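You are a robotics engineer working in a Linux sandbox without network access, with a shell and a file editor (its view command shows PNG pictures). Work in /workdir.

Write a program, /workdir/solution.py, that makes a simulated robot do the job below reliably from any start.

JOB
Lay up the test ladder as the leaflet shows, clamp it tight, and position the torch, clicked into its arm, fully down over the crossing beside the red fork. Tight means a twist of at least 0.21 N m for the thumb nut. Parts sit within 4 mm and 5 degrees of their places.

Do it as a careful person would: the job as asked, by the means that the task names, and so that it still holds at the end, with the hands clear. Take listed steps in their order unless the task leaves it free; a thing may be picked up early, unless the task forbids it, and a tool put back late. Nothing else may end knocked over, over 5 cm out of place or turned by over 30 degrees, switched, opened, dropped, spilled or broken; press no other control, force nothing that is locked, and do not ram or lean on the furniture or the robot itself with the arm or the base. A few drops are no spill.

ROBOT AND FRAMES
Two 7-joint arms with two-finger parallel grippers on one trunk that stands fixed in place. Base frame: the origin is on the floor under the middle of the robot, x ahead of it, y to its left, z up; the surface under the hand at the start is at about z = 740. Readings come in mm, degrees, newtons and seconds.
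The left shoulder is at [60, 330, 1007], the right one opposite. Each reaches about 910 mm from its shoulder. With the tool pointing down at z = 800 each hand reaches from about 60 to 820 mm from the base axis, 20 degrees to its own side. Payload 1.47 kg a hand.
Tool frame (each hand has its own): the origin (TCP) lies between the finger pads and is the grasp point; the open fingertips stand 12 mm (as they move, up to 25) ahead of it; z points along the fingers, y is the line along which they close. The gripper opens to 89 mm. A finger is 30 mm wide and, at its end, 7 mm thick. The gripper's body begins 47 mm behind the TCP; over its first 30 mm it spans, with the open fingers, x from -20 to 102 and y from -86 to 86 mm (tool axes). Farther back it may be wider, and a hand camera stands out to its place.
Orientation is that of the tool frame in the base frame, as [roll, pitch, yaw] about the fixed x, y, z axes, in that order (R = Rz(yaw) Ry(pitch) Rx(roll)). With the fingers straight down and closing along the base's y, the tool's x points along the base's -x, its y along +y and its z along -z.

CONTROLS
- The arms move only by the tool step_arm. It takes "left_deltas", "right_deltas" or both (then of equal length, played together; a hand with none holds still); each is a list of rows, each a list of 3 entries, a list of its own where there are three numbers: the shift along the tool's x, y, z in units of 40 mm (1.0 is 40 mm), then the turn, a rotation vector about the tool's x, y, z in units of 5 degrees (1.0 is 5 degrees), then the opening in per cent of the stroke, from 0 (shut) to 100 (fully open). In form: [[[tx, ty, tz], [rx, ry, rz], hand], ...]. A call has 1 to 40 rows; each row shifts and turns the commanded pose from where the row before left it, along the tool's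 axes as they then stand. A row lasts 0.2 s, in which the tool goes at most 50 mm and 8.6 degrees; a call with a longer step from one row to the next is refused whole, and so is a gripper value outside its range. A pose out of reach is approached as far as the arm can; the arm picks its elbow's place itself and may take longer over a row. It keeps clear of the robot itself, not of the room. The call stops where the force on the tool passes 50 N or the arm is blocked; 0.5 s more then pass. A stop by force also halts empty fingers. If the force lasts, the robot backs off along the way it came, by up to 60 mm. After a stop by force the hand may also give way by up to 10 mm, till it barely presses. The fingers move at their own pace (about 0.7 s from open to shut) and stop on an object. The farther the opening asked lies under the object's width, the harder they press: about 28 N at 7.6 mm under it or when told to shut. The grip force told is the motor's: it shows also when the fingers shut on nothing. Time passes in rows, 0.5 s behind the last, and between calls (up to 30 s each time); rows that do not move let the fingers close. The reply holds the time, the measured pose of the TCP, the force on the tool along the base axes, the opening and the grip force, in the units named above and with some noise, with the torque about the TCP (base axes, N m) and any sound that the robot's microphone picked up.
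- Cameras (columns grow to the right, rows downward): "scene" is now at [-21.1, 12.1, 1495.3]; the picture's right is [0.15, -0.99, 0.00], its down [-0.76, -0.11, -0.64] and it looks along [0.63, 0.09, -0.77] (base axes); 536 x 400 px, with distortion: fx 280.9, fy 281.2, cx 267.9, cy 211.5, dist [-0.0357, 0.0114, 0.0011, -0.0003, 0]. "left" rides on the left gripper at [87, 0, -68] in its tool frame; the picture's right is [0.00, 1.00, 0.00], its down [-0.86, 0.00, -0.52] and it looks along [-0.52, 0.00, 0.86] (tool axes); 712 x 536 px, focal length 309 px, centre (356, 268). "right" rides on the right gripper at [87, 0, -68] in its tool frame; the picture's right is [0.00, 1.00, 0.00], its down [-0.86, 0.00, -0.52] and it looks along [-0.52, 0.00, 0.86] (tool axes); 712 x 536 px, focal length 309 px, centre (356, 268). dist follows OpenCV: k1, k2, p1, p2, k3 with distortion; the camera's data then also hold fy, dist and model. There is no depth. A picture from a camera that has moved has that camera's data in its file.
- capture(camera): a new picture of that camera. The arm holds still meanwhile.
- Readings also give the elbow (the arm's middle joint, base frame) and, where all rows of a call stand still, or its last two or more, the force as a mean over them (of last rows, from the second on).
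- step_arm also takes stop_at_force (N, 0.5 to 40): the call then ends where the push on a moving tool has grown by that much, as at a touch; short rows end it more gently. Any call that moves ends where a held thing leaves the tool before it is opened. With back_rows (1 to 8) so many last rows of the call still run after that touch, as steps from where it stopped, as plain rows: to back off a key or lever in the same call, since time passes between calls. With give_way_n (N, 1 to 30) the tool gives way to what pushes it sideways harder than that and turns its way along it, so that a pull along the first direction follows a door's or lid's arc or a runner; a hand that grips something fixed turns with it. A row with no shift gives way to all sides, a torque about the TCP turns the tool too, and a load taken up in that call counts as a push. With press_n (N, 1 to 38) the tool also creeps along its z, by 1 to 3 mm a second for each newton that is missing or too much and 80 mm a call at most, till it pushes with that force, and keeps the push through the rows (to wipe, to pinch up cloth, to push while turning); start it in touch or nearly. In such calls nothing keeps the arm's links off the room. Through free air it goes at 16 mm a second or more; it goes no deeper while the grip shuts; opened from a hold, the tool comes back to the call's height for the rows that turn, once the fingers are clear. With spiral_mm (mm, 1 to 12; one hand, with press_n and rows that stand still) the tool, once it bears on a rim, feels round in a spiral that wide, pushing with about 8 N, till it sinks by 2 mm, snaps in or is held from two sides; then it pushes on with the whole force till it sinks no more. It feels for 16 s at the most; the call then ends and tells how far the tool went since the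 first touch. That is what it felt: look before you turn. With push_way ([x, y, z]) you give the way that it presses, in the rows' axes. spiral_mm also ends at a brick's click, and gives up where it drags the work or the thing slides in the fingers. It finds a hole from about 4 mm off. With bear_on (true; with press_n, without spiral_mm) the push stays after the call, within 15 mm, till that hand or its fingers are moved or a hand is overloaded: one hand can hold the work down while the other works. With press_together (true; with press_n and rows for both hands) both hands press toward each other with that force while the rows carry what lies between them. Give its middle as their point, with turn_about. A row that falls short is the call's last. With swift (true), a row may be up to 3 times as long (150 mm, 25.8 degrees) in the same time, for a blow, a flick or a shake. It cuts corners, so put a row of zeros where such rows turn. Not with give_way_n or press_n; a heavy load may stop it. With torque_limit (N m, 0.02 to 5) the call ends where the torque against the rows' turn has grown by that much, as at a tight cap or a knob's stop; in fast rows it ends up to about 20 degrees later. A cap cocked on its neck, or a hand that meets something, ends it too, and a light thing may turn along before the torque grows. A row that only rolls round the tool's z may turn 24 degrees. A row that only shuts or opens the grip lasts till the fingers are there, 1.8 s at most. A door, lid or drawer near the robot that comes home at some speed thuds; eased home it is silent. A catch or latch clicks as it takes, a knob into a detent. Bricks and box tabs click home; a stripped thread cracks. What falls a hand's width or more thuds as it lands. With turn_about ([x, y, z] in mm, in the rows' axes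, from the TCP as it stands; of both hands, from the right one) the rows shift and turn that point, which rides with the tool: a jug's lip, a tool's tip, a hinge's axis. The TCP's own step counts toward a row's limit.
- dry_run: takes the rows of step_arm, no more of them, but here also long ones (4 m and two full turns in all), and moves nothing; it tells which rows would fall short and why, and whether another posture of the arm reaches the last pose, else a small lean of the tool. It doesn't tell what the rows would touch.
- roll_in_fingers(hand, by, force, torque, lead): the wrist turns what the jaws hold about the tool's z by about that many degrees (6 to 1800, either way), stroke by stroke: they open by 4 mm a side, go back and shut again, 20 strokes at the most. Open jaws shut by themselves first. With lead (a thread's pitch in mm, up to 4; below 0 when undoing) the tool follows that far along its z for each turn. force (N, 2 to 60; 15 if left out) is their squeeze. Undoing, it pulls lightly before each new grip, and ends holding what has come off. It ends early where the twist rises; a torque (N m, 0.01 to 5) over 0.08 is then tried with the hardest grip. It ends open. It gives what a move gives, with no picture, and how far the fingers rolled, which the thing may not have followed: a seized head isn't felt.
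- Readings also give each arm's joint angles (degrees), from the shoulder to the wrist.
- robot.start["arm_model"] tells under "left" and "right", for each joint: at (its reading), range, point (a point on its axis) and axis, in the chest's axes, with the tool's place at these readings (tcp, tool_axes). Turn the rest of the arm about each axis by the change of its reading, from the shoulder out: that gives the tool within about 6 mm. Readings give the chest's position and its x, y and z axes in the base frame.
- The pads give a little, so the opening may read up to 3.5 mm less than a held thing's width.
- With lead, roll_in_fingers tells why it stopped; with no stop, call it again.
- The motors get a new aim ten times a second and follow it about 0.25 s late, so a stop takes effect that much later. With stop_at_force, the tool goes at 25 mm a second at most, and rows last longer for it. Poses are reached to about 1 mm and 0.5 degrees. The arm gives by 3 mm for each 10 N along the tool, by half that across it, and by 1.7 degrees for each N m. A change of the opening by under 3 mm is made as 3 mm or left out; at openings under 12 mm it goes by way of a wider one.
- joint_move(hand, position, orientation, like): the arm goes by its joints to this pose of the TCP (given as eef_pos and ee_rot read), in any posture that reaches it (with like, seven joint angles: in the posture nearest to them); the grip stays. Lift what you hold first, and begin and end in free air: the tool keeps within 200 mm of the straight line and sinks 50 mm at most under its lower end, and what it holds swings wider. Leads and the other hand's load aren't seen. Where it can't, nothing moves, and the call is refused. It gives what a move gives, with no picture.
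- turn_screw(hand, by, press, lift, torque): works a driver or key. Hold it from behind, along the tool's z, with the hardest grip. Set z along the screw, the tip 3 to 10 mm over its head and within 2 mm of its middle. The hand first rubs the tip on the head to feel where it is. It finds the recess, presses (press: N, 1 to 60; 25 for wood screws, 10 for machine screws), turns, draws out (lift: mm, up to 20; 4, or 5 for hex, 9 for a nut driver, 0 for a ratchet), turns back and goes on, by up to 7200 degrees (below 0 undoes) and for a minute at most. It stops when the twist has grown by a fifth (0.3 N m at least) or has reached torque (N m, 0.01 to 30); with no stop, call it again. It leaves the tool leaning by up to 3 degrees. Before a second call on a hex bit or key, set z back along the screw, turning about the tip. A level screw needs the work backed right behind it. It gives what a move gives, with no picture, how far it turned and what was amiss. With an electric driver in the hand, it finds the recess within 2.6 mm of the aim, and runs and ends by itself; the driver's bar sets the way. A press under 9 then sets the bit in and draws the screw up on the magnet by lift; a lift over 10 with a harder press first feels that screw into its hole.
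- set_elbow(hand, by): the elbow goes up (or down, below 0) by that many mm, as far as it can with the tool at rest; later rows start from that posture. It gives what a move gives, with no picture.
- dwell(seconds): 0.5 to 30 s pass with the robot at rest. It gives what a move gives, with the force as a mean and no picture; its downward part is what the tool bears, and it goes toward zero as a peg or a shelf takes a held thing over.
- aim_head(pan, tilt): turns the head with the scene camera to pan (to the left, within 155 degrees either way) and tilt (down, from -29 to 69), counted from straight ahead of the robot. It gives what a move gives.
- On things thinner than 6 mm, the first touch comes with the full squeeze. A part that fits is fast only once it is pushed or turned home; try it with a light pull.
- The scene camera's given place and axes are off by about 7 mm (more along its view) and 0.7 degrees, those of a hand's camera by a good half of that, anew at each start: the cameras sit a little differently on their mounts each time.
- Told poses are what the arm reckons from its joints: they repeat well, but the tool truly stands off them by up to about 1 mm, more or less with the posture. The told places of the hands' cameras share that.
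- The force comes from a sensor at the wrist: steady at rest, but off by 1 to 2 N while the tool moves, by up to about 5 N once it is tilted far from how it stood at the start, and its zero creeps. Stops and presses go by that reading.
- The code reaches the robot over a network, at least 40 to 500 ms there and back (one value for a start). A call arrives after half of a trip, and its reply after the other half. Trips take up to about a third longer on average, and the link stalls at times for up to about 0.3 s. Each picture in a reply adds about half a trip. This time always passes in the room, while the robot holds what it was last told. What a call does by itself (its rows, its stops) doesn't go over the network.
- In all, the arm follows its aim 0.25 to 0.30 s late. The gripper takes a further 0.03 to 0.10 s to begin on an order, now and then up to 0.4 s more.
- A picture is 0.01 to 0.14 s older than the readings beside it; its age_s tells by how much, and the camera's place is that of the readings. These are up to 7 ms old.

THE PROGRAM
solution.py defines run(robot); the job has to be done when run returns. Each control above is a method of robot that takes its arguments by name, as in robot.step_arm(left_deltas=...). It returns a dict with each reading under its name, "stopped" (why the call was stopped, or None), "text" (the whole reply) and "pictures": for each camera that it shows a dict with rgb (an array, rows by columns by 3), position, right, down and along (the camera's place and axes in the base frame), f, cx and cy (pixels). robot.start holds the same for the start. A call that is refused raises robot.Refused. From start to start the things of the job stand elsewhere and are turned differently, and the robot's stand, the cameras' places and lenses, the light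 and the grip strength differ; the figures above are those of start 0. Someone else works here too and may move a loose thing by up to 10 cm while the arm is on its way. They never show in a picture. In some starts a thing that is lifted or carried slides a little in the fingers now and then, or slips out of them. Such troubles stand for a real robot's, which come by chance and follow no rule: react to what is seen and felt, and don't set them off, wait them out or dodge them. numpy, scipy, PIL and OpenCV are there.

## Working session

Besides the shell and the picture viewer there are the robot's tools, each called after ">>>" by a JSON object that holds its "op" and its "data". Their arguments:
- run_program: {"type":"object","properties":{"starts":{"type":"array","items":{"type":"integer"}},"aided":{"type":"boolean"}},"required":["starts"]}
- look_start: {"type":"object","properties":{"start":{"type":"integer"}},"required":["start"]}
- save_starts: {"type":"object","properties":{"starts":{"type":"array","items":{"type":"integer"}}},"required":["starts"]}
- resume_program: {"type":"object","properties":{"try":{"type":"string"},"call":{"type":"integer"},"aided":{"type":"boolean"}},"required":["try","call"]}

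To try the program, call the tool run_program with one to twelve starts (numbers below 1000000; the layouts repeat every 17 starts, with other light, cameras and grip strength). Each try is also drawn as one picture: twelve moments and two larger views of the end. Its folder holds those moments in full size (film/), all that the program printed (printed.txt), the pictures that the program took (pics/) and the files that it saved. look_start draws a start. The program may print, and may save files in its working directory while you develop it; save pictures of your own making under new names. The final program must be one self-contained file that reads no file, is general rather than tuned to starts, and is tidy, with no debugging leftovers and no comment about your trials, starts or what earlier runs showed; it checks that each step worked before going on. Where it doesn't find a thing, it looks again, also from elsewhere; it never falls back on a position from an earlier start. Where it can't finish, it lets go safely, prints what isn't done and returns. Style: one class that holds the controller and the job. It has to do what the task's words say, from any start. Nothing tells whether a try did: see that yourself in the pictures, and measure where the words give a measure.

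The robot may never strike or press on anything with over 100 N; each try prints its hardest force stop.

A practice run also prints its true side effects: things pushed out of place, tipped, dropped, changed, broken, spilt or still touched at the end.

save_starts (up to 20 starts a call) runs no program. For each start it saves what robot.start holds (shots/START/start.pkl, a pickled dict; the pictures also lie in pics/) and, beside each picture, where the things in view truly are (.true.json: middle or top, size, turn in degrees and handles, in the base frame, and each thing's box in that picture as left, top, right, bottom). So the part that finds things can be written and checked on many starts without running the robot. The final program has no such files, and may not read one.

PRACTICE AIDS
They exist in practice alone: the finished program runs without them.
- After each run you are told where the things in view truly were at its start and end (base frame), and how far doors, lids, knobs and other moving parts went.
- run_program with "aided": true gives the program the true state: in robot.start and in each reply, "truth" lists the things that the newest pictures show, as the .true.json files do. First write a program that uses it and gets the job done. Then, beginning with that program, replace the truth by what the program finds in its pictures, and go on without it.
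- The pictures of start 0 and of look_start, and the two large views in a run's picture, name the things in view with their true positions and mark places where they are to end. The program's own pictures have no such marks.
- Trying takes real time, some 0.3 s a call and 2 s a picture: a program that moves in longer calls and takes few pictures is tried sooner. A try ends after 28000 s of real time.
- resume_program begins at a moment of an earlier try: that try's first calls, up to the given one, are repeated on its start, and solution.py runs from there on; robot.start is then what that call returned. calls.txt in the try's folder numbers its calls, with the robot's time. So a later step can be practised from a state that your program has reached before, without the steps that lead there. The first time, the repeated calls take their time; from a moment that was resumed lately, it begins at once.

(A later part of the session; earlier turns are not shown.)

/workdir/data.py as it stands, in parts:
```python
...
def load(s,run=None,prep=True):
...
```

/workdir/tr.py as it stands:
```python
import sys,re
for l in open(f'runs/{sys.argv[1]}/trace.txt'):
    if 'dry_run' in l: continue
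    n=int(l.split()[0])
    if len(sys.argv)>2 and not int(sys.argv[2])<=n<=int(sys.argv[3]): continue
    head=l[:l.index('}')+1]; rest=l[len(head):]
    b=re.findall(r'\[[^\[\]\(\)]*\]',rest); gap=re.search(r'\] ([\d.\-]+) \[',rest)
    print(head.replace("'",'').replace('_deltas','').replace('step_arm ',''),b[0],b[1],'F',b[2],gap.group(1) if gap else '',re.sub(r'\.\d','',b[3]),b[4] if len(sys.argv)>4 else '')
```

```bash
cd /workdir; python3 - <<'E'
import re,glob
for d in sorted(glob.glob('runs/04[01]_*')+glob.glob('runs/03[5789]_*')):
    try: L=open(d+'/trace.txt').read().splitlines()
    except: continue
    out={}
    for l in L:
        if 'dry_run' in l: continue
        head=l[:l.index('}')+1]; rest=l[len(head):]
        b=re.findall(r'\[[^\[\]\(\)]*\]',rest)
        j=eval(b[3]); h='left' if 'left' in head else 'right'
        out.setdefault(h,[]).append((int(l.split()[0]),j))
    print(d,{h:(sum(abs(j[2])>80 for _,j in v),len(v),[n for n,j in v if abs(j[2])>80][:1], round(max(abs(j[0]) for _,j in v))) for h,v in out.items()}, sum('dry_run' in l and 'every row' not in l for l in L))
E
grep -n "dry_run" runs/041_start148/trace.txt | grep -v "every row" | cut -c1-400 | head -4;  grep -n "dry_run" runs/041_start143/trace.txt | grep -v "every row" | cut -c1-400 | head; grep -n "dry_run" runs/041_start142/trace.txt | grep -v "every row" | cut -c1-400 | head; grep route runs/041_start143/log.txt runs/041_start142/log.txt
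```

```text
runs/035_start25 {'left': (0, 83, [], 40), 'right': (0, 61, [], 64)} 0
runs/037_start105 {'right': (0, 1, [], 12), 'left': (0, 1180, [], 98)} 0
runs/037_start111 {'right': (0, 1, [], 12), 'left': (0, 365, [], 88)} 0
runs/037_start112 {'right': (0, 138, [], 91), 'left': (0, 182, [], 63)} 0
runs/037_start113 {'left': (0, 188, [], 90), 'right': (0, 184, [], 90)} 0
runs/037_start114 {'right': (0, 191, [], 81), 'left': (0, 125, [], 65)} 0
runs/037_start115 {'left': (0, 181, [], 69), 'right': (0, 197, [], 90)} 0
runs/037_start116 {'left': (44, 269, [480], 172), 'right': (0, 101, [], 84)} 0
runs/037_start122 {'right': (0, 1, [], 4), 'left': (0, 602, [], 81)} 0
runs/037_start125 {'left': (0, 279, [], 80), 'right': (0, 127, [], 93)} 0
runs/037_start128 {'right': (0, 1, [], 10), 'left': (0, 320, [], 78)} 0
runs/037_start135 {'left': (26, 318, [536], 175), 'right': (0, 54, [], 94)} 7
runs/037_start139 {'right': (0, 1, [], 8), 'left': (1, 328, [341], 82)} 0
runs/038_start135 {'right': (0, 13, [], 56)} 65
runs/039_start135 {'right': (0, 16, [], 72), 'left': (0, 45, [], 45)} 5
runs/040_start125 {'right': (0, 28, [], 52), 'left': (0, 46, [], 41)} 0
runs/041_start141 {'left': (0, 200, [], 85), 'right': (0, 107, [], 95)} 0
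runs/041_start142 {'left': (0, 275, [], 74), 'right': (0, 105, [], 88)} 1
runs/041_start143 {'left': (0, 246, [], 80), 'right': (0, 130, [], 102)} 5
runs/041_start144 {'right': (0, 260, [], 67), 'left': (0, 63, [], 65)} 0
runs/041_start145 {'right': (0, 1, [], 3), 'left': (0, 329, [], 82)} 0
runs/041_start147 {'right': (0, 209, [], 88), 'left': (0, 184, [], 81)} 0
runs/041_start148 {'right': (223, 309, [339], 176), 'left': (0, 147, [], 67)} 8
runs/041_start149 {'left': (0, 189, [], 60), 'right': (0, 171, [], 80)} 0
runs/041_start150 {'left': (22, 242, [472], 166), 'right': (0, 99, [], 85)} 0
runs/041_start152 {'left': (0, 305, [], 85), 'right': (0, 46, [], 93)} 0
runs/041_start156 {'left': (0, 339, [], 76), 'right': (0, 1, [], 10)} 0
runs/041_start173 {'right': (0, 1, [], 2), 'left': (0, 330, [], 72)} 0
380:478 dry_run {'right_deltas': 12} right hand would fall short: row 8, 9, 10, 11 (row 8: joint 1 at its end (1 is at the shoulder); short by 13.0 mm and 3.0 degrees; another posture of the arm reaches the last pose)
399:501 dry_run {'right_deltas': 9} right hand would fall short: row 6, 7, 8 (row 6: joint 1 at its end (1 is at the shoulder); short by 34.0 mm and 2.0 degrees; another posture of the arm reaches the last pose)
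418:524 dry_run {'right_deltas': 10} right hand would fall short: row 7, 8, 9 (row 7: joint 1 at its end (1 is at the shoulder); short by 34.0 mm and 7.0 degrees; another posture of the arm reaches the last pose)
437:547 dry_run {'right_deltas': 15} right hand would fall short: row 10, 11, 12, 13, 14 (row 10: joint 1 at its end (1 is at the shoulder); short by 16.0 mm and 6.0 degrees; another posture of the arm reaches the last pose)
174:227 dry_run {'right_deltas': 7} right hand would fall short: row 6, 7 (row 6: the arm would meet the other arm; short by 6.0 mm and 2.0 degrees; no clear posture reaches the last pose from here; it does with the tool turned by [8.0, 12.0, 1.0] degrees about the base axes)
177:231 dry_run {'right_deltas': 33} right hand would fall short: row 25, 26, 27, 28, 29, 30, 31, 32, 33 (row 25: the arm would meet the other arm; short by 4.0 mm and 7.0 degrees; no clear posture reaches the last pose from here; it does with the tool turned by [8.0, 12.0, 1.0] degrees about the base axes)
180:235 dry_run {'right_deltas': 7} right hand would fall short: row 6, 7 (row 6: the arm would meet the other arm; short by 8.0 mm and 3.0 degrees; no clear posture reaches the last pose from here; it does with the tool turned by [8.0, 12.0, 1.0] degrees about the base axes)
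304:387 dry_run {'left_deltas': 16} left hand would fall short: row 14, 15, 16 (row 14: the arm would meet the other arm; short by 9.0 mm and 2.0 degrees; no clear posture reaches the last pose from here; it does with the tool turned by [0.0, 15.0, 0.0] degrees about the base axes)
305:388 dry_run {'left_deltas': 19} left hand would fall short: row 17, 18, 19 (row 17: the arm would meet the other arm; short by 3.0 mm and 1.0 degrees; no clear posture reaches the last pose from here; it does with the tool turned by [-6.0, 14.0, -2.0] degrees about the base axes)
223:290 dry_run {'left_deltas': 13} left hand would fall short: row 12, 13 (row 12: the arm would meet the other arm; short by 3.0 mm and 4.0 degrees; no clear posture reaches the last pose from here; it does with the tool turned by [-9.0, 0.0, -12.0] degrees about the base axes)
```

```bash
cd /workdir; python3 tr.py 041_start148 436 478 1 | cut -c1-220; python3 - <<'E'
import pickle
s=pickle.load(open('shots/0/start.pkl','rb'))
print(s['arm_model']['right']['range'],s['arm_model']['left']['range'])
E
cat src/d_look.py
```

```text
436 t=671.8 {left: 12, stop_at_force: 4.5} [540.6, 310.7, 777.4] [-179.7, -0.2, 0.2] F [0.2, -0.4, 0.2] 36.5 [-1, 19, 3, 126, -2, 33, 4] [209.0, 330.0, 1264.9]
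437 t=673.0 {left: 2} [540.4, 311.0, 777.6] [-179.6, -0.2, 0.2] F [0.6, -0.3, 0.2] 22.8 [-1, 19, 3, 126, -3, 33, 4] [209.0, 330.0, 1264.9]
438 t=674.3 {left: 3, stop_at_force: 15} [540.1, 311.2, 785.3] [-179.6, -0.2, 0.2] F [0.1, -0.4, -1.9] 22.8 [-1, 18, 3, 126, -2, 35, 4] [204.0, 330.1, 1268.0]
440 t=679.0 {left: 19} [527.3, 29.1, 833.3] [-180.0, 0.1, -89.8] F [0.2, -0.5, -2.0] 22.8 [12, 27, 23, 106, -13, 49, -47] [228.9, 273.0, 1246.0]
441 t=681.0 {left: 7, stop_at_force: 4.5} [528.9, 29.2, 808.1] [179.9, 0.3, -90.0] F [-2.0, -1.7, 0.4] 22.8 [12, 30, 22, 106, -15, 46, -47] [240.0, 269.0, 1236.1]
442 t=682.3 {left: 2} [529.8, 30.2, 807.0] [-179.6, 0.3, -90.0] F [0.3, -0.5, 0.1] 33.1 [12, 29, 22, 106, -15, 46, -46] [239.1, 269.1, 1237.0]
443 t=685.3 {left: 12, stop_at_force: 10} [529.2, 30.0, 853.6] [-179.6, 0.3, -89.9] F [0.3, -0.5, 0.0] 33.1 [11, 25, 23, 105, -13, 51, -48] [221.0, 275.1, 1251.1]
446 t=688.8 {left: 12} [492.0, 34.8, 942.9] [-173.5, 16.9, -159.3] F [0.3, -0.5, -0.1] 33.1 [4, 2, 33, 123, -18, 41, -109] [116.1, 297.0, 1297.1]
447 t=689.8 set_elbow {hand: left, by: 150} [492.0, 34.8, 942.7] [-173.5, 16.9, -159.3] F [0.3, -0.4, -0.3] 33.1 [4, 3, 33, 123, -19, 41, -109] [115.9, 296.2, 1296.9]
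450 t=692.7 {left: 8} [544.2, 185.7, 936.4] [180.0, 0.1, -120.1] F [0.1, -0.7, 0.0] 33.1 [-5, 9, 23, 112, -4, 59, -100] [155.1, 318.0, 1288.9]
453 t=695.9 {left: 11} [569.6, 183.6, 911.5] [-179.9, 0.2, -60.0] F [0.2, -0.3, 0.1] 33.1 [0, 15, 16, 108, -5, 57, -40] [184.0, 313.1, 1277.0]
455 t=699.5 {left: 13} [400.2, 555.3, 1061.8] [-179.6, 0.0, -46.4] F [0.3, -0.4, 0.0] 33.1 [-28, -14, -4, 116, -1, 77, -78] [38.9, 323.9, 1304.3]
457 t=702.9 {right: 13} [522.1, -136.1, 936.7] [-180.0, 0.1, 100.0] F [-0.2, -0.7, 0.0] 17.9 [148, -13, -121, 112, -13, 60, -67] [166.0, -343.1, 1284.9]
458 t=703.9 set_elbow {hand: right, by: 150} [522.1, -136.6, 936.7] [-180.0, 0.1, 99.9] F [-0.2, -0.8, -0.1] 17.9 [148, -13, -121, 112, -13, 60, -67] [166.0, -343.1, 1284.9]
461 t=707.8 {right: 14} [518.8, -150.6, 912.2] [-179.8, 0.0, 20.1] F [-0.3, -0.4, 0.1] 17.9 [152, -12, -128, 116, -11, 56, 9] [160.9, -337.0, 1287.0]
462 t=708.7 set_elbow {hand: right, by: 150} [518.7, -150.6, 912.3] [-179.8, 0.0, 20.1] F [-0.4, -0.4, 0.0] 17.9 [152, -12, -128, 116, -11, 56, 9] [160.9, -337.0, 1287.0]
465 t=714.6 {right: 11} [295.6, 35.9, 840.7] [-178.3, 17.5, -39.8] F [0.6, -0.6, -0.2] 17.9 [159, -13, -108, 136, 8, 37, 83] [154.1, -312.0, 1288.9]
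466 t=715.8 set_elbow {hand: right, by: 150} [295.2, 36.6, 841.0] [-178.3, 17.6, -39.7] F [0.5, -0.8, -0.2] 17.9 [171, -8, -120, 136, 16, 38, 77] [133.9, -295.1, 1293.0]
469 t=718.2 {right: 7} [363.6, 50.9, 818.8] [-179.6, -8.0, -14.2] F [-0.7, -0.7, -0.2] 42.2 [175, -28, -118, 124, -45, 47, 100] [225.1, -297.0, 1253.1]
470 t=719.2 set_elbow {hand: right, by: 150} [363.7, 50.9, 818.7] [-179.6, -8.0, -14.3] F [-0.8, -0.7, -0.2] 42.2 [175, -28, -118, 124, -45, 47, 100] [225.1, -297.0, 1253.1]
473 t=721.3 {right: 4} [380.8, 46.0, 819.9] [-179.6, 7.9, -20.9] F [0.3, -0.6, -0.3] 42.2 [166, -40, -113, 117, -36, 53, 93] [270.1, -332.0, 1217.9]
474 t=722.4 set_elbow {hand: right, by: 150} [381.0, 46.3, 819.2] [-179.8, 8.0, -20.7] F [0.4, -0.2, -0.1] 42.2 [175, -30, -124, 118, -23, 48, 84] [237.7, -300.9, 1243.7]
475 t=725.5 {right: 12, stop_at_force: 4.5} [374.9, 48.8, 773.3] [-179.8, 8.0, -21.2] F [-0.1, -0.5, -0.2] 42.2 [171, -43, -120, 118, -40, 48, 96] [285.0, -317.8, 1202.0]
476 t=726.8 {right: 2} [375.0, 48.8, 773.5] [-179.8, 8.0, -21.2] F [0.0, -0.3, 0.0] 28.5 [171, -43, -120, 118, -40, 48, 96] [285.0, -317.8, 1202.0]
477 t=728.4 {right: 5, stop_at_force: 15} [374.7, 48.4, 788.9] [-179.8, 7.9, -21.2] F [-0.1, -0.7, -0.4] 28.5 [169, -41, -118, 118, -39, 49, 95] [278.8, -321.9, 1209.0]
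[[-175.0, 175.0], [-116.0, 118.0], [-175.0, 175.0], [-3.0, 181.0], [-175.0, 175.0], [-95.0, 178.0], [-175.0, 175.0]] [[-175.0, 175.0], [-116.0, 118.0], [-175.0, 175.0], [-3.0, 181.0], [-175.0, 175.0], [-95.0, 178.0], [-175.0, 175.0]]

    # ------------------------------------------------------------ looking

    def look(self, hand):
        view = make_view(self.robot.capture(camera=hand)["pictures"][hand])
        view.hand, view.gap, view.tool = hand, self.gap(hand), self.told_pose(hand)
        return self.prepare(view)

    def prepare(self, view):
        """Give a view its calibrated pose, what the fixtures would look like in it, and its colour balance."""
        to_jig = np.linalg.inv(self.jig[view.hand])
        view.pose = to_jig @ view.told @ self.mounts[view.hand]
        hand = placed(to_jig @ view.tool, finger_solids(view.gap) + linkage_solids(view.gap) + HAND_BODY[:1])
        depth, tint = render(view, self.fixtures + self.stand + self.leaflet + hand)
        view.depth, view.tint = view.bare = cv2.erode(depth, np.ones((3, 3))), tint
        view.maps = {}
        balance = colour_balance(view)
        view.balance = self.balances[view.hand] = self.balances[view.hand] if balance is None else balance
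        return view

    def viewpoints(self, hand, target, distance, direction=-Z, insist=1.0, apart_from=(), showing=(), roll=None):
        """Tool poses from which the hand's camera sees the target, the handiest first.

        The camera should look along `direction`, from another side than the places in `apart_from`, and have the
        points in `showing` in its picture, clear of the fingers.
        """
        here = self.aim(hand)
        turns = np.array([here[:3, :3], *LOOKING_TURNS])[:, None]
        rays = np.array([unit(np.array([-np.tan(back), np.tan(side), 1]))
                         for back, side in product(np.radians([4, 18, 32]), np.radians([0, -22, 22]))])
        sights = np.einsum("tsij,sj->tsi", turns, rays)
        poses = np.tile(np.eye(4), (*sights.shape[:2], 1, 1))
        poses[..., :3, :3], poses[..., :3, 3] = turns, target - distance * sights - turns @ CAMERA
        poses, sights = poses.reshape(-1, 4, 4), sights.reshape(-1, 3)
        arm = self.posture(hand, poses)
        costs = (insist * angle_between(sights, direction) + 0.25 * angle_between(poses[:, :3, 2], -Z) + 30 * arm.strain
                 + 0.04 * np.linalg.norm(poses[:, :3, 3] - here[:3, 3], axis=1)
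                 + np.tile(np.abs(rays[:, 1]), len(turns)) * 12)
        if roll is None:
            costs += 0.1 * abs(arm.roll - self.wrist_angle(hand)) + 0.15 * angle_between(poses[:, :3, 2], here[:3, 2])
        else:
            costs += 0.6 * abs(arm.roll - roll)
        for camera in apart_from:
            costs += 3 * np.maximum(0, 30 - angle_between(sights, target - camera))
        for point in showing:
            seen = (np.einsum("pi,pij->pj", point - poses[:, :3, 3], poses[:, :3, :3]) - CAMERA) @ CAMERA_AXES.T
            right, down = np.abs(seen[:, 0]) / np.abs(seen[:, 2]), seen[:, 1] / np.abs(seen[:, 2])
            costs += 35 * ((right > 1.02) | (down < -0.75) | (down > 0.03 + 0.6 * np.maximum(0, right - 0.35)))
        world, points = self.world(), self.hand_points(max(self.gap(hand), self.gaps[hand]))
        sighted = [part for part in self.parts if np.linalg.norm((part.pose[:3, 3] - target)[:2]) < 30]
        walls = bundle(self.fixtures + self.stand + self.leaflet + self.loose_solids(*sighted))
        for k in np.argsort(costs):
            if arm.strain[k] < 0.9 and poses[k, 2, 3] > 840 and self.clear(hand, poses[k:k + 1], points, world, 14) \
                    and clearance(target - np.outer(np.arange(25, distance, 6), sights[k]), walls, 5) > 2:
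                yield poses[k]

    def look_at(self, hand, target, distance, **wishes):
        """Take a picture of the target; None if this hand cannot."""
        self.park(other_hand(hand))
        for pose in islice(self.viewpoints(hand, np.asarray(target, float), distance, **wishes), 6):
            stops = self.way_to(hand, pose)
            if stops:
                self.move(hand, *stops)
                self.raise_elbow(hand)
                return self.look(hand)
        return None

    def nearest_hands(self, point):
        return sorted(self.hands, key=lambda hand: np.linalg.norm(point - self.shoulder(hand)))

    # ------------------------------------------------------------ the jig and the cameras

    def calibrate(self, hand, views, reaches):
        """Fit the jig's pose and the camera's mount to the plate, the rail and the holes; tells how well they fit."""
        landmarks = [([PLATE_SOLID], "plate", 9, 0.5), ([RAIL_SOLID], "rail", 9, 0.5)]
        landmarks += [(placed(hole, [rod(5.5, (-0.1, 0))]), "hole", 3, 1.0) for hole in HOLES]
        jig = self.jig[hand]
        centre = shift(0, 0, PLATE)
        spread = np.array([30, 30, 2, 0.15, 0.15, 5, 4, 4, 4, 0.4, 0.4, 0.4])

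        def settle(values):
            self.jig[hand] = jig @ centre @ shift(*values[:3]) @ turn(values[3:6]) @ np.linalg.inv(centre)
            self.mounts[hand] = shift(*values[6:9]) @ turn(values[9:])
            for view in views:
                view.pose = np.linalg.inv(self.jig[hand]) @ view.told @ self.mounts[hand]

        def misfits(values):
            settle(values)
            misses = [weight * edges.strength * dot(project(view, edges.points)[0] - edges.pixels, edges.normals)
                      for view, edges, weight in found]
            return np.concatenate(misses + [2 * values / spread])

        values = np.concatenate([np.zeros(6), self.mounts[hand][:3, 3], turn_vector(self.mounts[hand])])
        for reach in reaches:
            found = [(view, find_edges(view, solids, colour, reach, spacing), weight)
                     for view in map(self.prepare, views) for solids, colour, spacing, weight in landmarks]
            values = least_squares(misfits, values, loss="soft_l1", f_scale=reach / 6, x_scale=spread, max_nfev=12).x
            settle(values)
        for view in views:
            self.prepare(view)
        return support([edges for _, edges, _ in found])

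    def find_jig(self):
        pictures = self.robot.start["pictures"]
        for attempt in range(len(SEARCH_PLACES) + 1):
            views = {name: make_view(picture) for name, picture in pictures.items()}
            for score, pose in sorted((match_jig(view) for view in views.values()), key=lambda match: -match[0]):
                for hand in sorted(HANDS, key=lambda hand: np.linalg.norm(views[hand].told[:2, 3] - pose[:2, 3])):
                    view = views[hand]
                    view.hand, view.gap, view.tool = hand, self.gap(hand), self.told_pose(hand)
                    self.jig[hand], self.mounts[hand] = pose, np.eye(4)
                    if score > 0.35 and self.calibrate(hand, [view], (14, 9, 5, 3)) > 0.55:
                        self.jig[other_hand(hand)], self.mounts[other_hand(hand)] = self.jig[hand], np.eye(4)
                        return
            if attempt < len(SEARCH_PLACES):
                pictures = self.look_around(*SEARCH_PLACES[attempt])
        raise RuntimeError("the jig was not found")

    def look_around(self, left, right, pan):
        """Pictures of all cameras, with the hands held high at these places across the robot."""
        for hand, across in zip(HANDS, (left, right)):
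            self.jig[hand] = np.eye(4)
            self.move(hand, shift(380, across, 1100) @ turn(Z, 60 if hand == "left" else -60) @ turn(Y, 180))
        self.call("aim_head", pan=pan, tilt=52)
        return {name: self.robot.capture(camera=name)["pictures"][name] for name in ("scene", *HANDS)}

    def calibrate_hands(self):
        """Let each hand that reaches the jig look at it from all round; returns the pictures."""
        centre, views = np.array([-29.0, 0.0, PLATE]), []
        self.hands = [hand for hand in self.nearest_hands(centre)
                      if np.linalg.norm((centre - self.shoulder(hand))[:2]) < 800]
        for hand in self.hands[::-1]:
            side, own = np.sign(self.wrist_angle(hand)), []
            for roll, lean in ((130, 20), (65, 0), (0, 20), (-65, 0), (-130, 20)):
                direction = turn(Z, 1.4 * roll)[:3, :3] @ turn(Y, lean)[:3, :3] @ -Z
                view = self.look_at(hand, centre, 235, direction=direction, insist=0.3, roll=side * roll,
                                    apart_from=[view.pose[:3, 3] for view in own[-1:]])
                own += [view] if view else []
            if len(own) < 3 or self.calibrate(hand, own, (14, 8, 4, 3)) < 0.6:
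                self.hands.remove(hand)
            else:
                views += own
        if not self.hands:
            raise RuntimeError("no hand could measure the jig")
        return views
```

```bash
cd /workdir; python3 tr.py 041_start148 318 435 1 | grep right | cut -c1-200 | awk '{print}' | sed -e 's/F \[[^]]*\]//' | head -70
```

```text
319 t=482.1 {right: 2} [392.1, -369.2, 819.3] [169.9, 0.3, -85.4]  22.0 [45, -5, -51, 146, -8, 47, 85] [92.0, -356.1, 1302.1]
320 t=483.1 set_elbow {hand: right, by: 150} [392.2, -369.2, 819.3] [169.9, 0.3, -85.4]  22.0 [45, -5, -51, 146, -8, 47, 85] [92.0, -356.1, 1302.1]
321 t=486.1 {right: 12, stop_at_force: 4.5} [384.0, -370.0, 774.5] [170.3, -0.2, -85.4]  22.0 [45, 3, -51, 150, 1, 37, 78] [126.2, -321.1, 1296.9]
322 t=487.4 {right: 2} [383.9, -370.0, 774.3] [170.4, -0.2, -85.4]  8.4 [45, 3, -51, 150, 1, 37, 78] [126.2, -321.1, 1296.9]
323 t=488.6 {right: 3, stop_at_force: 15} [383.9, -369.9, 781.8] [170.3, -0.2, -85.4]  8.4 [45, 1, -51, 149, -1, 38, 80] [118.2, -329.0, 1299.0]
325 t=494.4 {right: 24} [527.9, 71.3, 812.7] [179.9, -0.3, 5.3]  8.0 [61, 40, -25, 89, 20, 54, 23] [190.1, -142.1, 1198.2]
326 t=496.1 {right: 5, stop_at_force: 4.5} [526.9, 73.7, 796.5] [179.9, -0.3, 5.3]  8.0 [60, 42, -25, 89, 20, 52, 23] [193.0, -138.2, 1191.1]
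327 t=497.3 {right: 2} [526.9, 73.7, 796.5] [179.9, -0.3, 5.3]  17.9 [60, 42, -25, 89, 20, 52, 23] [193.0, -138.2, 1191.1]
328 t=500.4 {right: 12, stop_at_force: 10} [526.7, 73.3, 843.4] [179.9, -0.3, 5.3]  17.9 [61, 38, -26, 87, 18, 58, 24] [186.0, -149.9, 1207.9]
331 t=504.3 {right: 14} [528.0, 60.2, 871.9] [-179.6, 0.1, -80.0]  17.9 [72, 39, -42, 88, 28, 63, 102] [160.0, -135.9, 1209.1]
332 t=505.6 set_elbow {hand: right, by: 150} [528.1, 60.3, 871.8] [-179.6, 0.1, -79.9]  17.9 [59, 34, -24, 89, 15, 59, 110] [184.0, -167.1, 1223.0]
335 t=511.1 {right: 19} [495.7, -345.4, 862.7] [177.9, 17.9, -140.3]  17.9 [66, -10, -73, 143, 8, 29, 125] [90.9, -386.1, 1298.1]
336 t=512.1 set_elbow {hand: right, by: 150} [495.7, -345.0, 862.7] [177.9, 18.0, -140.3]  17.9 [66, -10, -73, 143, 8, 28, 125] [90.0, -386.0, 1298.1]
339 t=514.9 {right: 9} [537.8, -395.6, 824.7] [-179.6, -0.1, -93.9]  22.0 [117, -24, -123, 123, -29, 45, 107] [168.1, -442.0, 1261.0]
340 t=516.3 set_elbow {hand: right, by: 150} [537.9, -395.4, 824.8] [-179.6, -0.1, -93.9]  22.0 [147, -15, -155, 124, -9, 41, 93] [175.8, -377.2, 1277.1]
343 t=518.3 {right: 2} [538.2, -394.5, 824.2] [179.9, -0.2, -93.9]  22.0 [147, -15, -154, 124, -10, 41, 93] [177.8, -378.0, 1275.9]
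344 t=519.3 set_elbow {hand: right, by: 150} [538.1, -394.5, 824.2] [179.9, -0.2, -93.9]  22.0 [147, -15, -154, 124, -10, 41, 93] [177.8, -378.0, 1275.9]
345 t=522.4 {right: 12, stop_at_force: 4.5} [538.0, -394.9, 778.5] [-179.7, 0.4, -93.9]  22.0 [141, -23, -148, 125, -19, 35, 100] [199.0, -407.8, 1258.1]
346 t=523.8 {right: 2} [538.0, -394.9, 778.6] [-179.7, 0.4, -93.9]  8.0 [141, -23, -148, 125, -19, 35, 100] [198.8, -407.9, 1259.0]
347 t=525.1 {right: 3, stop_at_force: 15} [537.3, -394.5, 786.1] [-179.7, 0.4, -93.9]  8.0 [140, -22, -148, 125, -18, 36, 99] [193.9, -406.0, 1262.0]
349 t=530.8 {right: 24} [519.5, -57.4, 817.9] [-179.8, -0.1, -11.0]  8.0 [163, -35, -126, 110, -36, 51, 66] [261.0, -347.1, 1226.0]
350 t=532.0 set_elbow {hand: right, by: 150} [519.8, -57.6, 817.6] [-179.8, -0.1, -11.1]  8.0 [172, -30, -137, 111, -27, 48, 60] [244.0, -320.0, 1240.1]
351 t=534.1 {right: 5, stop_at_force: 4.5} [519.4, -57.7, 800.8] [-179.8, 0.0, -11.0]  8.0 [166, -35, -131, 111, -35, 48, 65] [263.0, -336.9, 1224.0]
352 t=535.4 {right: 2} [519.4, -57.7, 800.8] [-179.8, 0.0, -11.0]  17.9 [166, -35, -131, 111, -35, 48, 65] [263.0, -336.9, 1224.0]
353 t=538.5 {right: 12, stop_at_force: 10} [519.1, -58.2, 846.8] [-179.8, 0.0, -11.0]  17.9 [158, -35, -120, 109, -36, 56, 66] [255.2, -358.0, 1230.1]
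356 t=542.5 {right: 15} [524.8, -65.9, 893.8] [176.9, 17.7, -100.6]  17.9 [149, -21, -121, 117, -3, 42, 127] [199.0, -359.0, 1269.1]
357 t=543.6 set_elbow {hand: right, by: 150} [524.8, -65.8, 893.8] [176.9, 17.7, -100.5]  17.9 [157, -18, -130, 117, 3, 42, 122] [190.2, -341.0, 1274.9]
360 t=548.4 {right: 16} [549.2, -356.2, 872.7] [165.9, 11.6, -141.3]  17.9 [130, -16, -137, 118, 8, 52, 125] [166.0, -400.1, 1275.9]
361 t=549.4 set_elbow {hand: right, by: 150} [549.0, -356.2, 872.6] [165.9, 11.6, -141.3]  17.9 [130, -16, -137, 118, 8, 52, 125] [165.1, -400.2, 1277.1]
364 t=552.6 {right: 10} [568.1, -374.5, 821.0] [-179.7, 0.1, -88.9]  22.0 [137, -24, -139, 117, -21, 44, 99] [198.1, -412.0, 1258.0]
365 t=553.7 set_elbow {hand: right, by: 150} [567.7, -374.7, 821.8] [-179.7, 0.1, -88.9]  22.0 [147, -21, -151, 118, -14, 43, 93] [199.0, -387.9, 1264.0]
368 t=555.5 {right: 2} [566.8, -374.7, 821.0] [-179.6, 0.1, -88.9]  22.0 [147, -21, -151, 118, -14, 43, 93] [199.0, -387.9, 1264.0]
369 t=556.5 set_elbow {hand: right, by: 150} [566.7, -374.6, 820.9] [-179.7, 0.1, -88.9]  22.0 [147, -21, -151, 118, -14, 43, 93] [199.0, -387.9, 1264.0]
370 t=559.5 {right: 12, stop_at_force: 4.5} [567.0, -374.9, 775.0] [179.9, 0.1, -88.9]  22.0 [143, -28, -147, 118, -24, 39, 100] [221.0, -416.2, 1242.1]
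371 t=561.0 {right: 2} [566.8, -375.1, 774.7] [179.9, 0.0, -88.9]  8.0 [142, -28, -147, 118, -24, 39, 100] [221.0, -416.2, 1242.1]
372 t=562.3 {right: 3, stop_at_force: 15} [566.7, -375.5, 782.9] [179.9, 0.0, -88.9]  8.0 [142, -27, -146, 118, -23, 40, 100] [217.3, -415.1, 1246.1]
374 t=568.8 {right: 27} [507.3, 29.0, 813.2] [-179.7, 0.1, 0.0]  8.0 [171, -48, -120, 99, -47, 60, 67] [301.9, -321.0, 1181.1]
375 t=569.8 set_elbow {hand: right, by: 150} [507.6, 28.8, 813.5] [-179.8, 0.1, -0.1]  8.0 [172, -46, -122, 99, -45, 59, 66] [297.0, -316.0, 1186.1]
376 t=571.5 {right: 5, stop_at_force: 4.5} [508.8, 28.8, 796.8] [-179.8, 0.1, -0.1]  8.0 [172, -50, -122, 99, -49, 59, 68] [307.1, -319.1, 1173.0]
377 t=572.7 {right: 2} [508.9, 28.8, 796.7] [-179.8, 0.1, -0.1]  17.9 [172, -50, -122, 99, -49, 59, 68] [307.1, -319.1, 1173.0]
378 t=575.8 {right: 12, stop_at_force: 10} [508.4, 29.4, 843.0] [-179.8, 0.0, -0.1]  17.9 [170, -46, -117, 98, -45, 64, 66] [295.1, -323.0, 1190.0]
381 t=579.7 {right: 14} [523.6, 21.1, 894.3] [-176.5, 17.6, -79.2]  17.9 [159, -34, -118, 108, -21, 44, 127] [251.9, -352.8, 1233.9]
382 t=580.8 set_elbow {hand: right, by: 150} [523.7, 20.9, 893.8] [-176.7, 17.6, -79.3]  17.9 [167, -28, -128, 108, -9, 43, 119] [233.0, -327.0, 1249.0]
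385 t=587.6 {right: 26} [639.2, -370.9, 866.7] [152.6, 24.6, 174.0]  17.9 [127, -25, -134, 119, 30, 25, 140] [185.9, -434.0, 1256.1]
386 t=588.8 set_elbow {hand: right, by: 150} [639.2, -371.1, 866.8] [152.6, 24.6, 174.0]  17.9 [138, -21, -147, 118, 41, 28, 133] [192.1, -407.0, 1262.1]
389 t=592.7 {right: 14} [658.0, -387.9, 812.8] [-179.7, 0.1, -109.1]  22.0 [147, -39, -147, 93, -25, 53, 119] [263.0, -424.2, 1204.0]
390 t=594.0 set_elbow {hand: right, by: 150} [658.4, -388.3, 812.2] [-179.8, 0.1, -109.2]  22.0 [169, -35, -174, 94, -3, 50, 106] [269.0, -361.8, 1217.1]
393 t=596.0 {right: 2} [657.2, -388.0, 813.0] [-179.8, 0.1, -109.2]  22.0 [169, -34, -174, 94, -4, 50, 106] [267.9, -362.1, 1218.1]
394 t=596.9 set_elbow {hand: right, by: 150} [657.2, -387.9, 812.7] [-179.9, 0.1, -109.2]  22.0 [169, -34, -174, 94, -4, 50, 106] [267.9, -362.1, 1218.1]
395 t=600.0 {right: 12, stop_at_force: 4.5} [657.8, -388.6, 765.9] [179.9, 0.5, -108.7]  22.0 [151, -43, -152, 94, -24, 48, 117] [279.1, -420.1, 1187.9]
396 t=601.2 {right: 2} [657.9, -388.8, 765.9] [179.9, 0.5, -108.7]  8.0 [151, -43, -153, 94, -24, 48, 117] [279.1, -420.1, 1187.9]
397 t=602.5 {right: 3, stop_at_force: 15} [657.5, -389.1, 773.9] [179.9, 0.5, -108.6]  8.0 [147, -44, -147, 94, -28, 50, 120] [273.9, -432.1, 1187.1]
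399 t=609.5 {right: 30} [524.5, -15.3, 817.5] [-179.7, 0.0, -5.2]  8.0 [167, -42, -124, 103, -41, 56, 65] [285.0, -335.0, 1202.0]
400 t=610.6 set_elbow {hand: right, by: 150} [524.5, -15.3, 817.3] [-179.7, 0.0, -5.3]  8.0 [172, -38, -131, 104, -34, 53, 61] [272.1, -317.0, 1215.2]
401 t=613.1 {right: 5, stop_at_force: 4.5} [526.2, -14.9, 800.0] [-179.7, 0.1, -5.3]  8.0 [168, -44, -126, 103, -43, 55, 66] [291.9, -333.0, 1193.9]
402 t=614.3 {right: 2} [526.2, -14.5, 799.2] [179.8, 0.0, -5.3]  17.9 [169, -44, -126, 102, -43, 55, 66] [291.9, -331.1, 1192.9]
403 t=617.4 {right: 12, stop_at_force: 10} [525.5, -15.2, 845.4] [179.8, 0.0, -5.3]  17.9 [164, -43, -119, 101, -42, 62, 66] [282.9, -343.2, 1202.9]
406 t=622.5 {right: 16} [531.2, -22.8, 894.1] [177.0, 18.0, -100.2]  17.9 [154, -29, -120, 112, -13, 43, 137] [230.0, -360.0, 1249.9]
407 t=623.7 set_elbow {hand: right, by: 150} [531.4, -22.5, 894.1] [177.0, 18.0, -100.2]  17.9 [169, -21, -138, 112, 2, 42, 126] [205.9, -321.1, 1266.2]
409 t=631.2 {right: 32} [419.8, -524.5, 1062.0] [-180.0, 0.1, 51.2]  17.9 [111, 17, -145, 115, 9, 78, -88] [70.9, -277.1, 1299.9]
410 t=632.1 set_elbow {hand: right, by: 150} [419.8, -524.4, 1062.1] [179.9, 0.1, 51.2]  17.9 [111, 17, -145, 115, 9, 78, -88] [70.9, -277.1, 1299.9]
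419 t=645.8 {right: 13} [519.4, -134.9, 936.3] [179.9, -0.4, 100.5]  17.9 [142, -15, -114, 113, -15, 60, -65] [167.9, -353.1, 1282.9]
420 t=647.0 set_elbow {hand: right, by: 150} [519.4, -135.0, 937.0] [180.0, -0.4, 100.4]  17.9 [158, -10, -133, 113, -8, 59, -71] [155.1, -326.0, 1289.0]
423 t=650.9 {right: 14} [518.7, -151.2, 912.1] [-179.9, 0.0, 20.1]  17.9 [151, -12, -127, 117, -11, 56, 9] [160.9, -338.1, 1287.1]
424 t=651.8 set_elbow {hand: right, by: 150} [518.7, -151.2, 912.2] [-179.9, 0.0, 20.2]  17.9 [151, -12, -127, 117, -11, 56, 9] [160.9, -338.1, 1287.1]
426 t=657.1 {right: 13} [417.4, -523.7, 1060.1] [179.8, -0.3, 51.4]  17.9 [119, 16, -152, 116, 7, 78, -86] [61.7, -285.0, 1301.0]
427 t=658.1 set_elbow {hand: right, by: 150} [417.6, -523.4, 1060.0] [179.8, -0.2, 51.4]  17.9 [119, 16, -152, 116, 7, 78, -86] [61.7, -285.0, 1301.0]
```

```bash
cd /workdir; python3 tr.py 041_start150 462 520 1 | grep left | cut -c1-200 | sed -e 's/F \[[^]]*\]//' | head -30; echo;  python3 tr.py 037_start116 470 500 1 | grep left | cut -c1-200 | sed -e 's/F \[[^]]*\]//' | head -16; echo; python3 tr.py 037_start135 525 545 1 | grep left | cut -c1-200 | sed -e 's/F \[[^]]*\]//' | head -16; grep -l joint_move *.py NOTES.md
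```

```text
464 t=875.0 {left: 34} [603.4, 527.9, 794.2] [-179.8, -56.1, -72.2]  41.6 [-55, 52, 23, 85, 35, 71, -128] [225.9, 533.0, 1148.1]
467 t=877.7 {left: 3} [612.5, 529.7, 794.3] [-179.7, -56.0, -81.6]  41.6 [-51, 59, 23, 70, 28, 81, -127] [248.1, 535.0, 1113.1]
468 t=881.0 {left: 12, stop_at_force: 4.5} [617.8, 492.4, 768.1] [-179.8, -56.0, -81.5]  41.6 [-50, 59, 24, 76, 30, 75, -129] [253.9, 527.8, 1114.9]
469 t=882.5 {left: 2} [617.8, 492.8, 768.4] [-179.8, -56.0, -81.5]  27.9 [-50, 59, 24, 76, 30, 75, -129] [253.9, 527.8, 1114.9]
470 t=884.4 {left: 5, stop_at_force: 15} [617.5, 492.9, 783.6] [-179.7, -56.0, -81.5]  27.9 [-50, 57, 24, 77, 30, 76, -128] [250.1, 526.9, 1124.0]
472 t=892.7 {left: 34} [386.2, -271.2, 787.4] [-179.8, 34.3, -179.7]  27.9 [-67, -72, 116, 83, 37, 42, -124] [-4.9, 47.2, 1074.1]
473 t=894.8 set_elbow {hand: left, by: 150} [386.0, -271.6, 787.9] [-179.7, 34.3, -179.7]  27.9 [-94, -49, 158, 84, -25, 39, -88] [101.0, 77.0, 1159.1]
474 t=896.6 {left: 5, stop_at_force: 4.5} [384.4, -270.8, 769.5] [179.6, 34.1, 179.6]  27.9 [-92, -52, 155, 84, -22, 37, -90] [94.9, 69.8, 1147.1]
475 t=898.2 {left: 2} [384.5, -270.7, 769.5] [179.6, 34.1, 179.6]  39.3 [-92, -52, 155, 84, -22, 37, -90] [94.9, 70.1, 1148.3]
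476 t=901.5 {left: 12, stop_at_force: 10} [360.0, -269.9, 807.7] [179.6, 34.1, 179.6]  39.3 [-87, -47, 152, 87, -19, 40, -91] [74.1, 82.1, 1171.1]
479 t=904.8 {left: 7} [456.3, -224.8, 847.1] [-163.6, 7.4, -159.1]  39.3 [-106, -39, 156, 90, 18, 35, -115] [141.1, 121.0, 1202.9]
480 t=906.1 set_elbow {hand: left, by: 150} [456.1, -224.3, 847.0] [-163.6, 7.4, -159.2]  39.3 [-114, -37, 167, 91, 7, 34, -109] [160.9, 136.0, 1209.1]
482 t=914.9 {left: 35} [338.1, 628.7, 1062.9] [-179.7, -0.1, -33.0]  39.3 [-153, 31, 123, 114, -26, 84, -56] [-37.1, 427.0, 1270.9]
483 t=916.2 set_elbow {hand: left, by: 150} [338.5, 628.6, 1063.0] [-179.7, 0.0, -33.0]  39.3 [-165, 24, 129, 115, -18, 81, -63] [-16.8, 391.0, 1287.9]
507 t=966.1 {left: 16} [485.0, 136.1, 970.1] [-179.6, 0.1, -80.3]  39.3 [-111, 1, 136, 117, -1, 63, -54] [105.9, 313.0, 1300.8]
508 t=967.3 set_elbow {hand: left, by: 150} [485.0, 136.5, 970.2] [-179.6, 0.0, -80.2]  39.3 [-111, 1, 136, 117, -1, 63, -54] [105.9, 313.0, 1300.8]
511 t=970.1 {left: 5} [491.5, 30.7, 934.6] [179.9, -0.1, -100.0]  39.3 [-113, -14, 145, 107, 9, 61, -71] [133.9, 236.9, 1280.0]
512 t=971.3 set_elbow {hand: left, by: 150} [491.4, 31.1, 934.7] [179.9, -0.1, -99.9]  39.3 [-113, -14, 145, 107, 9, 61, -71] [133.9, 236.9, 1280.0]
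515 t=977.0 {left: 11} [498.3, 393.2, 877.3] [-179.9, -0.1, -45.3]  42.0 [-128, -3, 119, 130, 4, 47, -56] [122.8, 323.8, 1298.1]
516 t=978.2 set_elbow {hand: left, by: 150} [498.3, 392.9, 877.2] [-179.9, -0.1, -45.3]  42.0 [-128, -3, 119, 130, 4, 47, -56] [122.7, 323.0, 1298.0]
517 t=981.5 {left: 12, stop_at_force: 4.5} [498.4, 392.4, 829.5] [-179.9, -0.1, -45.3]  42.0 [-135, -11, 127, 133, 14, 40, -64] [154.9, 296.1, 1286.8]
518 t=983.1 {left: 2} [498.4, 392.4, 829.6] [-179.9, -0.1, -45.1]  29.2 [-135, -11, 127, 133, 14, 40, -63] [154.9, 296.1, 1286.8]
519 t=1045.5 roll_in_fingers {hand: left, by: 1800, lead: 1.25, torque: 0.3} [497.3, 392.6, 825.9] [-179.2, 0.0, -145.2]  44.3 [-128, -15, 119, 133, 21, 40, -169] [158.9, 279.1, 1283
520 t=1106.6 roll_in_fingers {hand: left, by: 1800, lead: 1.25, torque: 0.3} [498.0, 392.7, 824.1] [179.7, -0.4, -135.7]  44.3 [-128, -16, 120, 132, 21, 41, -159] [163.2, 274.0, 1281

471 t=931.0 {left: 34} [609.0, 528.8, 792.9] [-179.6, -56.2, -78.9]  42.0 [-57, 59, 29, 76, 25, 76, -125] [231.2, 547.2, 1118.0]
474 t=933.8 {left: 2} [607.0, 528.0, 793.6] [-179.6, -56.2, -76.3]  42.0 [-58, 57, 30, 80, 27, 73, -125] [224.0, 547.0, 1128.1]
475 t=935.2 set_elbow {hand: left, by: 150} [606.9, 528.4, 793.1] [-179.6, -56.2, -76.3]  42.0 [-55, 55, 25, 79, 31, 74, -127] [231.9, 538.0, 1132.8]
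476 t=938.5 {left: 12, stop_at_force: 4.5} [616.3, 492.8, 767.5] [-179.8, -56.3, -75.7]  42.0 [-53, 56, 26, 84, 33, 68, -128] [241.0, 532.3, 1130.2]
477 t=940.2 {left: 2} [616.3, 492.9, 767.7] [-179.7, -56.3, -75.7]  27.6 [-53, 56, 26, 84, 33, 68, -128] [241.0, 532.3, 1130.2]
478 t=942.2 {left: 5, stop_at_force: 15} [615.9, 492.5, 783.8] [-179.8, -56.2, -75.7]  27.6 [-53, 54, 26, 84, 33, 69, -127] [236.8, 529.2, 1140.0]
480 t=950.6 {left: 35} [387.8, -270.6, 788.3] [-179.7, 34.0, -179.8]  27.6 [-67, -72, 115, 83, 39, 43, -125] [-5.0, 47.1, 1071.9]
481 t=952.7 set_elbow {hand: left, by: 150} [387.2, -271.2, 789.1] [-179.7, 34.0, -179.8]  27.6 [-92, -50, 154, 84, -20, 38, -91] [91.8, 74.2, 1156.1]
482 t=954.7 {left: 5, stop_at_force: 4.5} [384.9, -270.4, 770.3] [-179.8, 34.0, -179.8]  27.6 [-91, -52, 153, 84, -20, 36, -90] [90.8, 68.9, 1147.0]
483 t=956.2 {left: 2} [384.9, -270.4, 770.1] [-179.9, 34.5, -179.9]  39.3 [-91, -52, 153, 84, -20, 36, -90] [88.9, 69.1, 1147.0]
484 t=959.6 {left: 12, stop_at_force: 10} [359.7, -270.5, 809.2] [-179.9, 34.5, -179.9]  39.3 [-88, -46, 153, 87, -22, 40, -89] [78.1, 83.9, 1173.2]
487 t=963.2 {left: 7} [455.3, -224.5, 847.7] [-163.6, 7.6, -159.0]  39.3 [-105, -39, 156, 91, 17, 35, -115] [140.9, 122.0, 1204.0]
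488 t=964.7 set_elbow {hand: left, by: 150} [455.1, -224.8, 847.8] [-163.6, 7.7, -159.1]  39.3 [-114, -37, 167, 91, 6, 34, -108] [161.1, 137.0, 1209.0]
490 t=973.5 {left: 35} [336.1, 629.3, 1059.8] [-179.9, -0.1, -32.8]  39.3 [-154, 31, 123, 115, -26, 84, -56] [-37.9, 427.0, 1271.0]
491 t=974.9 set_elbow {hand: left, by: 150} [336.3, 629.4, 1059.9] [-179.9, -0.1, -32.8]  39.3 [-167, 23, 130, 115, -18, 80, -64] [-16.0, 388.0, 1288.9]

525 t=841.4 {left: 15} [416.3, -112.1, 847.7] [179.7, 18.2, 179.8]  33.3 [42, 21, 13, 113, -32, 39, -101] [167.0, 216.0, 1260.0]
528 t=848.0 {left: 29} [326.7, -169.2, 808.2] [-179.6, -29.5, -1.3]  42.2 [85, 27, -17, 115, -36, 33, 98] [91.0, 153.9, 1244.9]
531 t=849.5 {left: 2} [327.9, -169.6, 810.1] [-179.9, -28.3, -1.1]  42.2 [84, 26, -17, 114, -35, 33, 97] [93.8, 155.0, 1246.2]
532 t=852.5 {left: 12, stop_at_force: 4.5} [349.3, -169.0, 767.5] [-179.8, -28.3, -1.1]  42.2 [81, 33, -17, 112, -36, 28, 98] [103.9, 131.0, 1223.0]
533 t=853.9 {left: 2} [349.4, -168.8, 767.9] [-179.8, -28.4, -1.1]  29.1 [82, 33, -17, 112, -36, 28, 98] [104.0, 131.1, 1224.1]
534 t=855.5 {left: 5, stop_at_force: 15} [348.8, -168.8, 783.8] [-179.8, -28.3, -1.1]  29.1 [81, 31, -17, 113, -35, 29, 96] [103.1, 139.0, 1231.0]
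536 t=862.8 {left: 33} [391.7, 506.9, 841.7] [179.9, 61.8, 110.8]  29.1 [51, -77, -101, 128, -20, 66, 82] [-80.0, 587.0, 1062.0]
537 t=864.3 set_elbow {hand: left, by: 150} [391.2, 507.0, 841.8] [-180.0, 61.8, 111.0]  29.1 [65, -41, -117, 128, 18, 65, 50] [15.0, 541.8, 1211.0]
538 t=866.3 {left: 5, stop_at_force: 4.5} [392.2, 506.3, 825.0] [180.0, 61.9, 110.9]  29.1 [67, -43, -119, 127, 16, 63, 50] [17.0, 551.9, 1199.9]
539 t=867.5 {left: 2} [391.7, 507.4, 824.9] [180.0, 61.9, 110.9]  38.4 [67, -43, -119, 127, 16, 63, 50] [17.0, 551.9, 1199.9]
540 t=870.5 {left: 12, stop_at_force: 10} [377.9, 544.7, 847.3] [-180.0, 61.9, 110.5]  38.4 [65, -43, -119, 121, 14, 71, 51] [10.0, 548.9, 1203.0]
543 t=873.6 {left: 11} [400.3, 444.8, 892.3] [-172.4, 16.3, 160.6]  38.4 [80, 47, -115, 146, 63, 74, 86] [140.2, 139.1, 1221.1]
544 t=875.2 set_elbow {hand: left, by: 150} [400.4, 445.2, 892.5] [-172.3, 16.4, 160.5]  38.4 [127, 20, -154, 150, 35, 48, 107] [42.2, 268.9, 1297.9]
```

```bash
cd /workdir; sed -n 1,135p src/a1_head.py
```

```text
"""Lay up the test ladder in its jig, clamp it, and set the torch over the marked crossing.

Lengths are in mm, angles in degrees, poses are 4x4 matrices. Unless a name says otherwise they
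are in the jig frame: its origin lies under the middle of the two outer pin holes, x points from
the inner forks to the outer ones, and z is the height over the floor.

The hand cameras are first calibrated on the jig. Parts are found by colour and measured by fitting
their outlines to several pictures; grasps and paths are chosen against a solid model of the bench.
"""
from itertools import chain, islice, product, zip_longest
from types import SimpleNamespace as Record

import cv2
import numpy as np
from scipy.optimize import differential_evolution, least_squares
from scipy.spatial import cKDTree
from scipy.spatial.transform import Rotation

X, Y, Z = np.eye(3)
HANDS = ("left", "right")
STROKE = 88.9
CAMERA, CAMERA_AXES = np.array([87.0, 0.0, -68.0]), np.array([[0, 1, 0], [-0.86, 0, -0.52], [-0.52, 0, 0.86]])
BENCH, SLATS, PLATE = 740.0, 752.0, 760.0
BENCH_X, BENCH_Y = (-209.0, 430.0), (-700.0, 690.0)
FENCE = 800.0
ARC_CENTRE = -471.2
FORK_ANGLES = (16.5, 11.0, 5.5, 0.0, -5.5, -11.0, -16.5)
RED_FORK = -11.0
MAST = np.array([60.0, -260.0])
HOLDER = np.array([140.5, -149.5])
RING_WIDTH, RING_UP, TORCH_UP, CARRIAGE_TRAVEL = 38.0, 903.0, 901.0, 40.0
THREAD_PITCH, THREAD_LENGTH, NUT_TORQUE = 1.25, 7.5, 0.3
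TOLERANCE = 4.0
MOST_STEPS, MOST_SETBACKS = 150, 25
GREEN, GREY, BLUE, RED, DARK, STEEL, OTHER = range(7)
USUAL_SHADES = {GREEN: (4.8, -0.28, -0.2), GREY: (5.13, -0.13, -0.11)}
CELL, HOVER, SOUND = 4.0, 45.0, 20.0
LENGTHWISE = (0.1, 0.1, 30, 0.1, 30, 0.1)
WIGGLE = ((0, 0), (4, 0), (-4, 0), (0, 4), (0, -4), (8, 0), (-8, 0), (12, 0), (-12, 0), (0, 0))
NEIGHBOURS = np.array([[(0, 0), (6, 0), (-6, 0), (0, 6), (0, -6)]])


# ---------------------------------------------------------------- poses and solids

def unit(vectors):
    return vectors / np.maximum(np.linalg.norm(vectors, axis=-1, keepdims=True), 1e-9)


def dot(first, second):
    return np.sum(first * second, axis=-1)


def ramp(values, zero, one):
    return np.clip((values - zero) / (one - zero), 0, 1)


def angle_between(first, second):
    return np.degrees(np.arccos(np.clip(dot(unit(first), unit(second)), -1, 1)))


def shift(x, y, z):
    pose = np.eye(4)
    pose[:3, 3] = x, y, z
    return pose


def turn(axis, angle=1.0):
    pose = np.eye(4)
    pose[:3, :3] = Rotation.from_rotvec(np.asarray(axis, float) * angle, degrees=True).as_matrix()
    return pose


def swing(first, second):
    """The smallest turn that takes one direction to another."""
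    across = np.cross(first, second)
    if np.linalg.norm(across) < 1e-6:
        across = np.cross(first, [0.6, 0.64, 0.48])
    return turn(unit(across), angle_between(first, second))


def turn_vector(pose):
    return Rotation.from_matrix(pose[..., :3, :3]).as_rotvec(degrees=True)


def apply(pose, points):
    return points @ pose[:3, :3].T + pose[:3, 3]


def on_arc(angle, radius, height):
    """The frame at this place on the jig's arcs, with x pointing outward."""
    return shift(ARC_CENTRE, 0, height) @ turn(Z, angle) @ shift(radius, 0, 0)


def taper(first, second, tint=OTHER):
    """The solid between two level rectangles, each given as (xs, ys, z)."""
    corners = [(x, y, z) for xs, ys, z in (first, second) for x in xs for y in ys]
    normals = unit(np.array([X, Y, Z, Y + Z, Y - Z]))
    return Record(corners=np.array(corners, float), normals=normals, tint=tint)


def block(xs, ys, zs, tint=OTHER):
    return taper((xs, ys, zs[0]), (xs, ys, zs[1]), tint)


def rod(radius, zs, tint=OTHER):
    """A cylinder about the z axis, or a cone if two radii are given."""
    angles = np.linspace(0, 2 * np.pi, 24, endpoint=False)
    corners = [(r * np.cos(a), r * np.sin(a), z) for r, z in zip(np.broadcast_to(radius, 2), zs) for a in angles]
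    return Record(corners=np.array(corners), normals=unit(np.array([X, Y, Z, X + Y, X - Y])), tint=tint)


def placed(pose, solids):
    return [Record(corners=apply(pose, s.corners), normals=s.normals @ pose[:3, :3].T, tint=s.tint) for s in solids]


def bent(radius, half_angle, count, make):
    """Solids along an arc that passes the origin along z and bulges toward x."""
    step = 2 * half_angle / count
    half = radius * np.tan(np.radians(step / 2))
    return [solid for k in range(count) for solid in
            placed(along_arc(radius, step * (k + 0.5) - half_angle), [make((-half, half))])]


def along_arc(radius, angle):
    return shift(-radius, 0, 0) @ turn(Y, -angle) @ shift(radius, 0, 0)


def skin(solids, spacing):
    """Points all over these solids."""
    points = []
    for solid in solids:
        if len(solid.corners) == 8:
            grid = solid.corners.reshape(2, 2, 2, 3)
        else:
            grid = solid.corners.reshape(2, -1, 3)[:, ::3]
```

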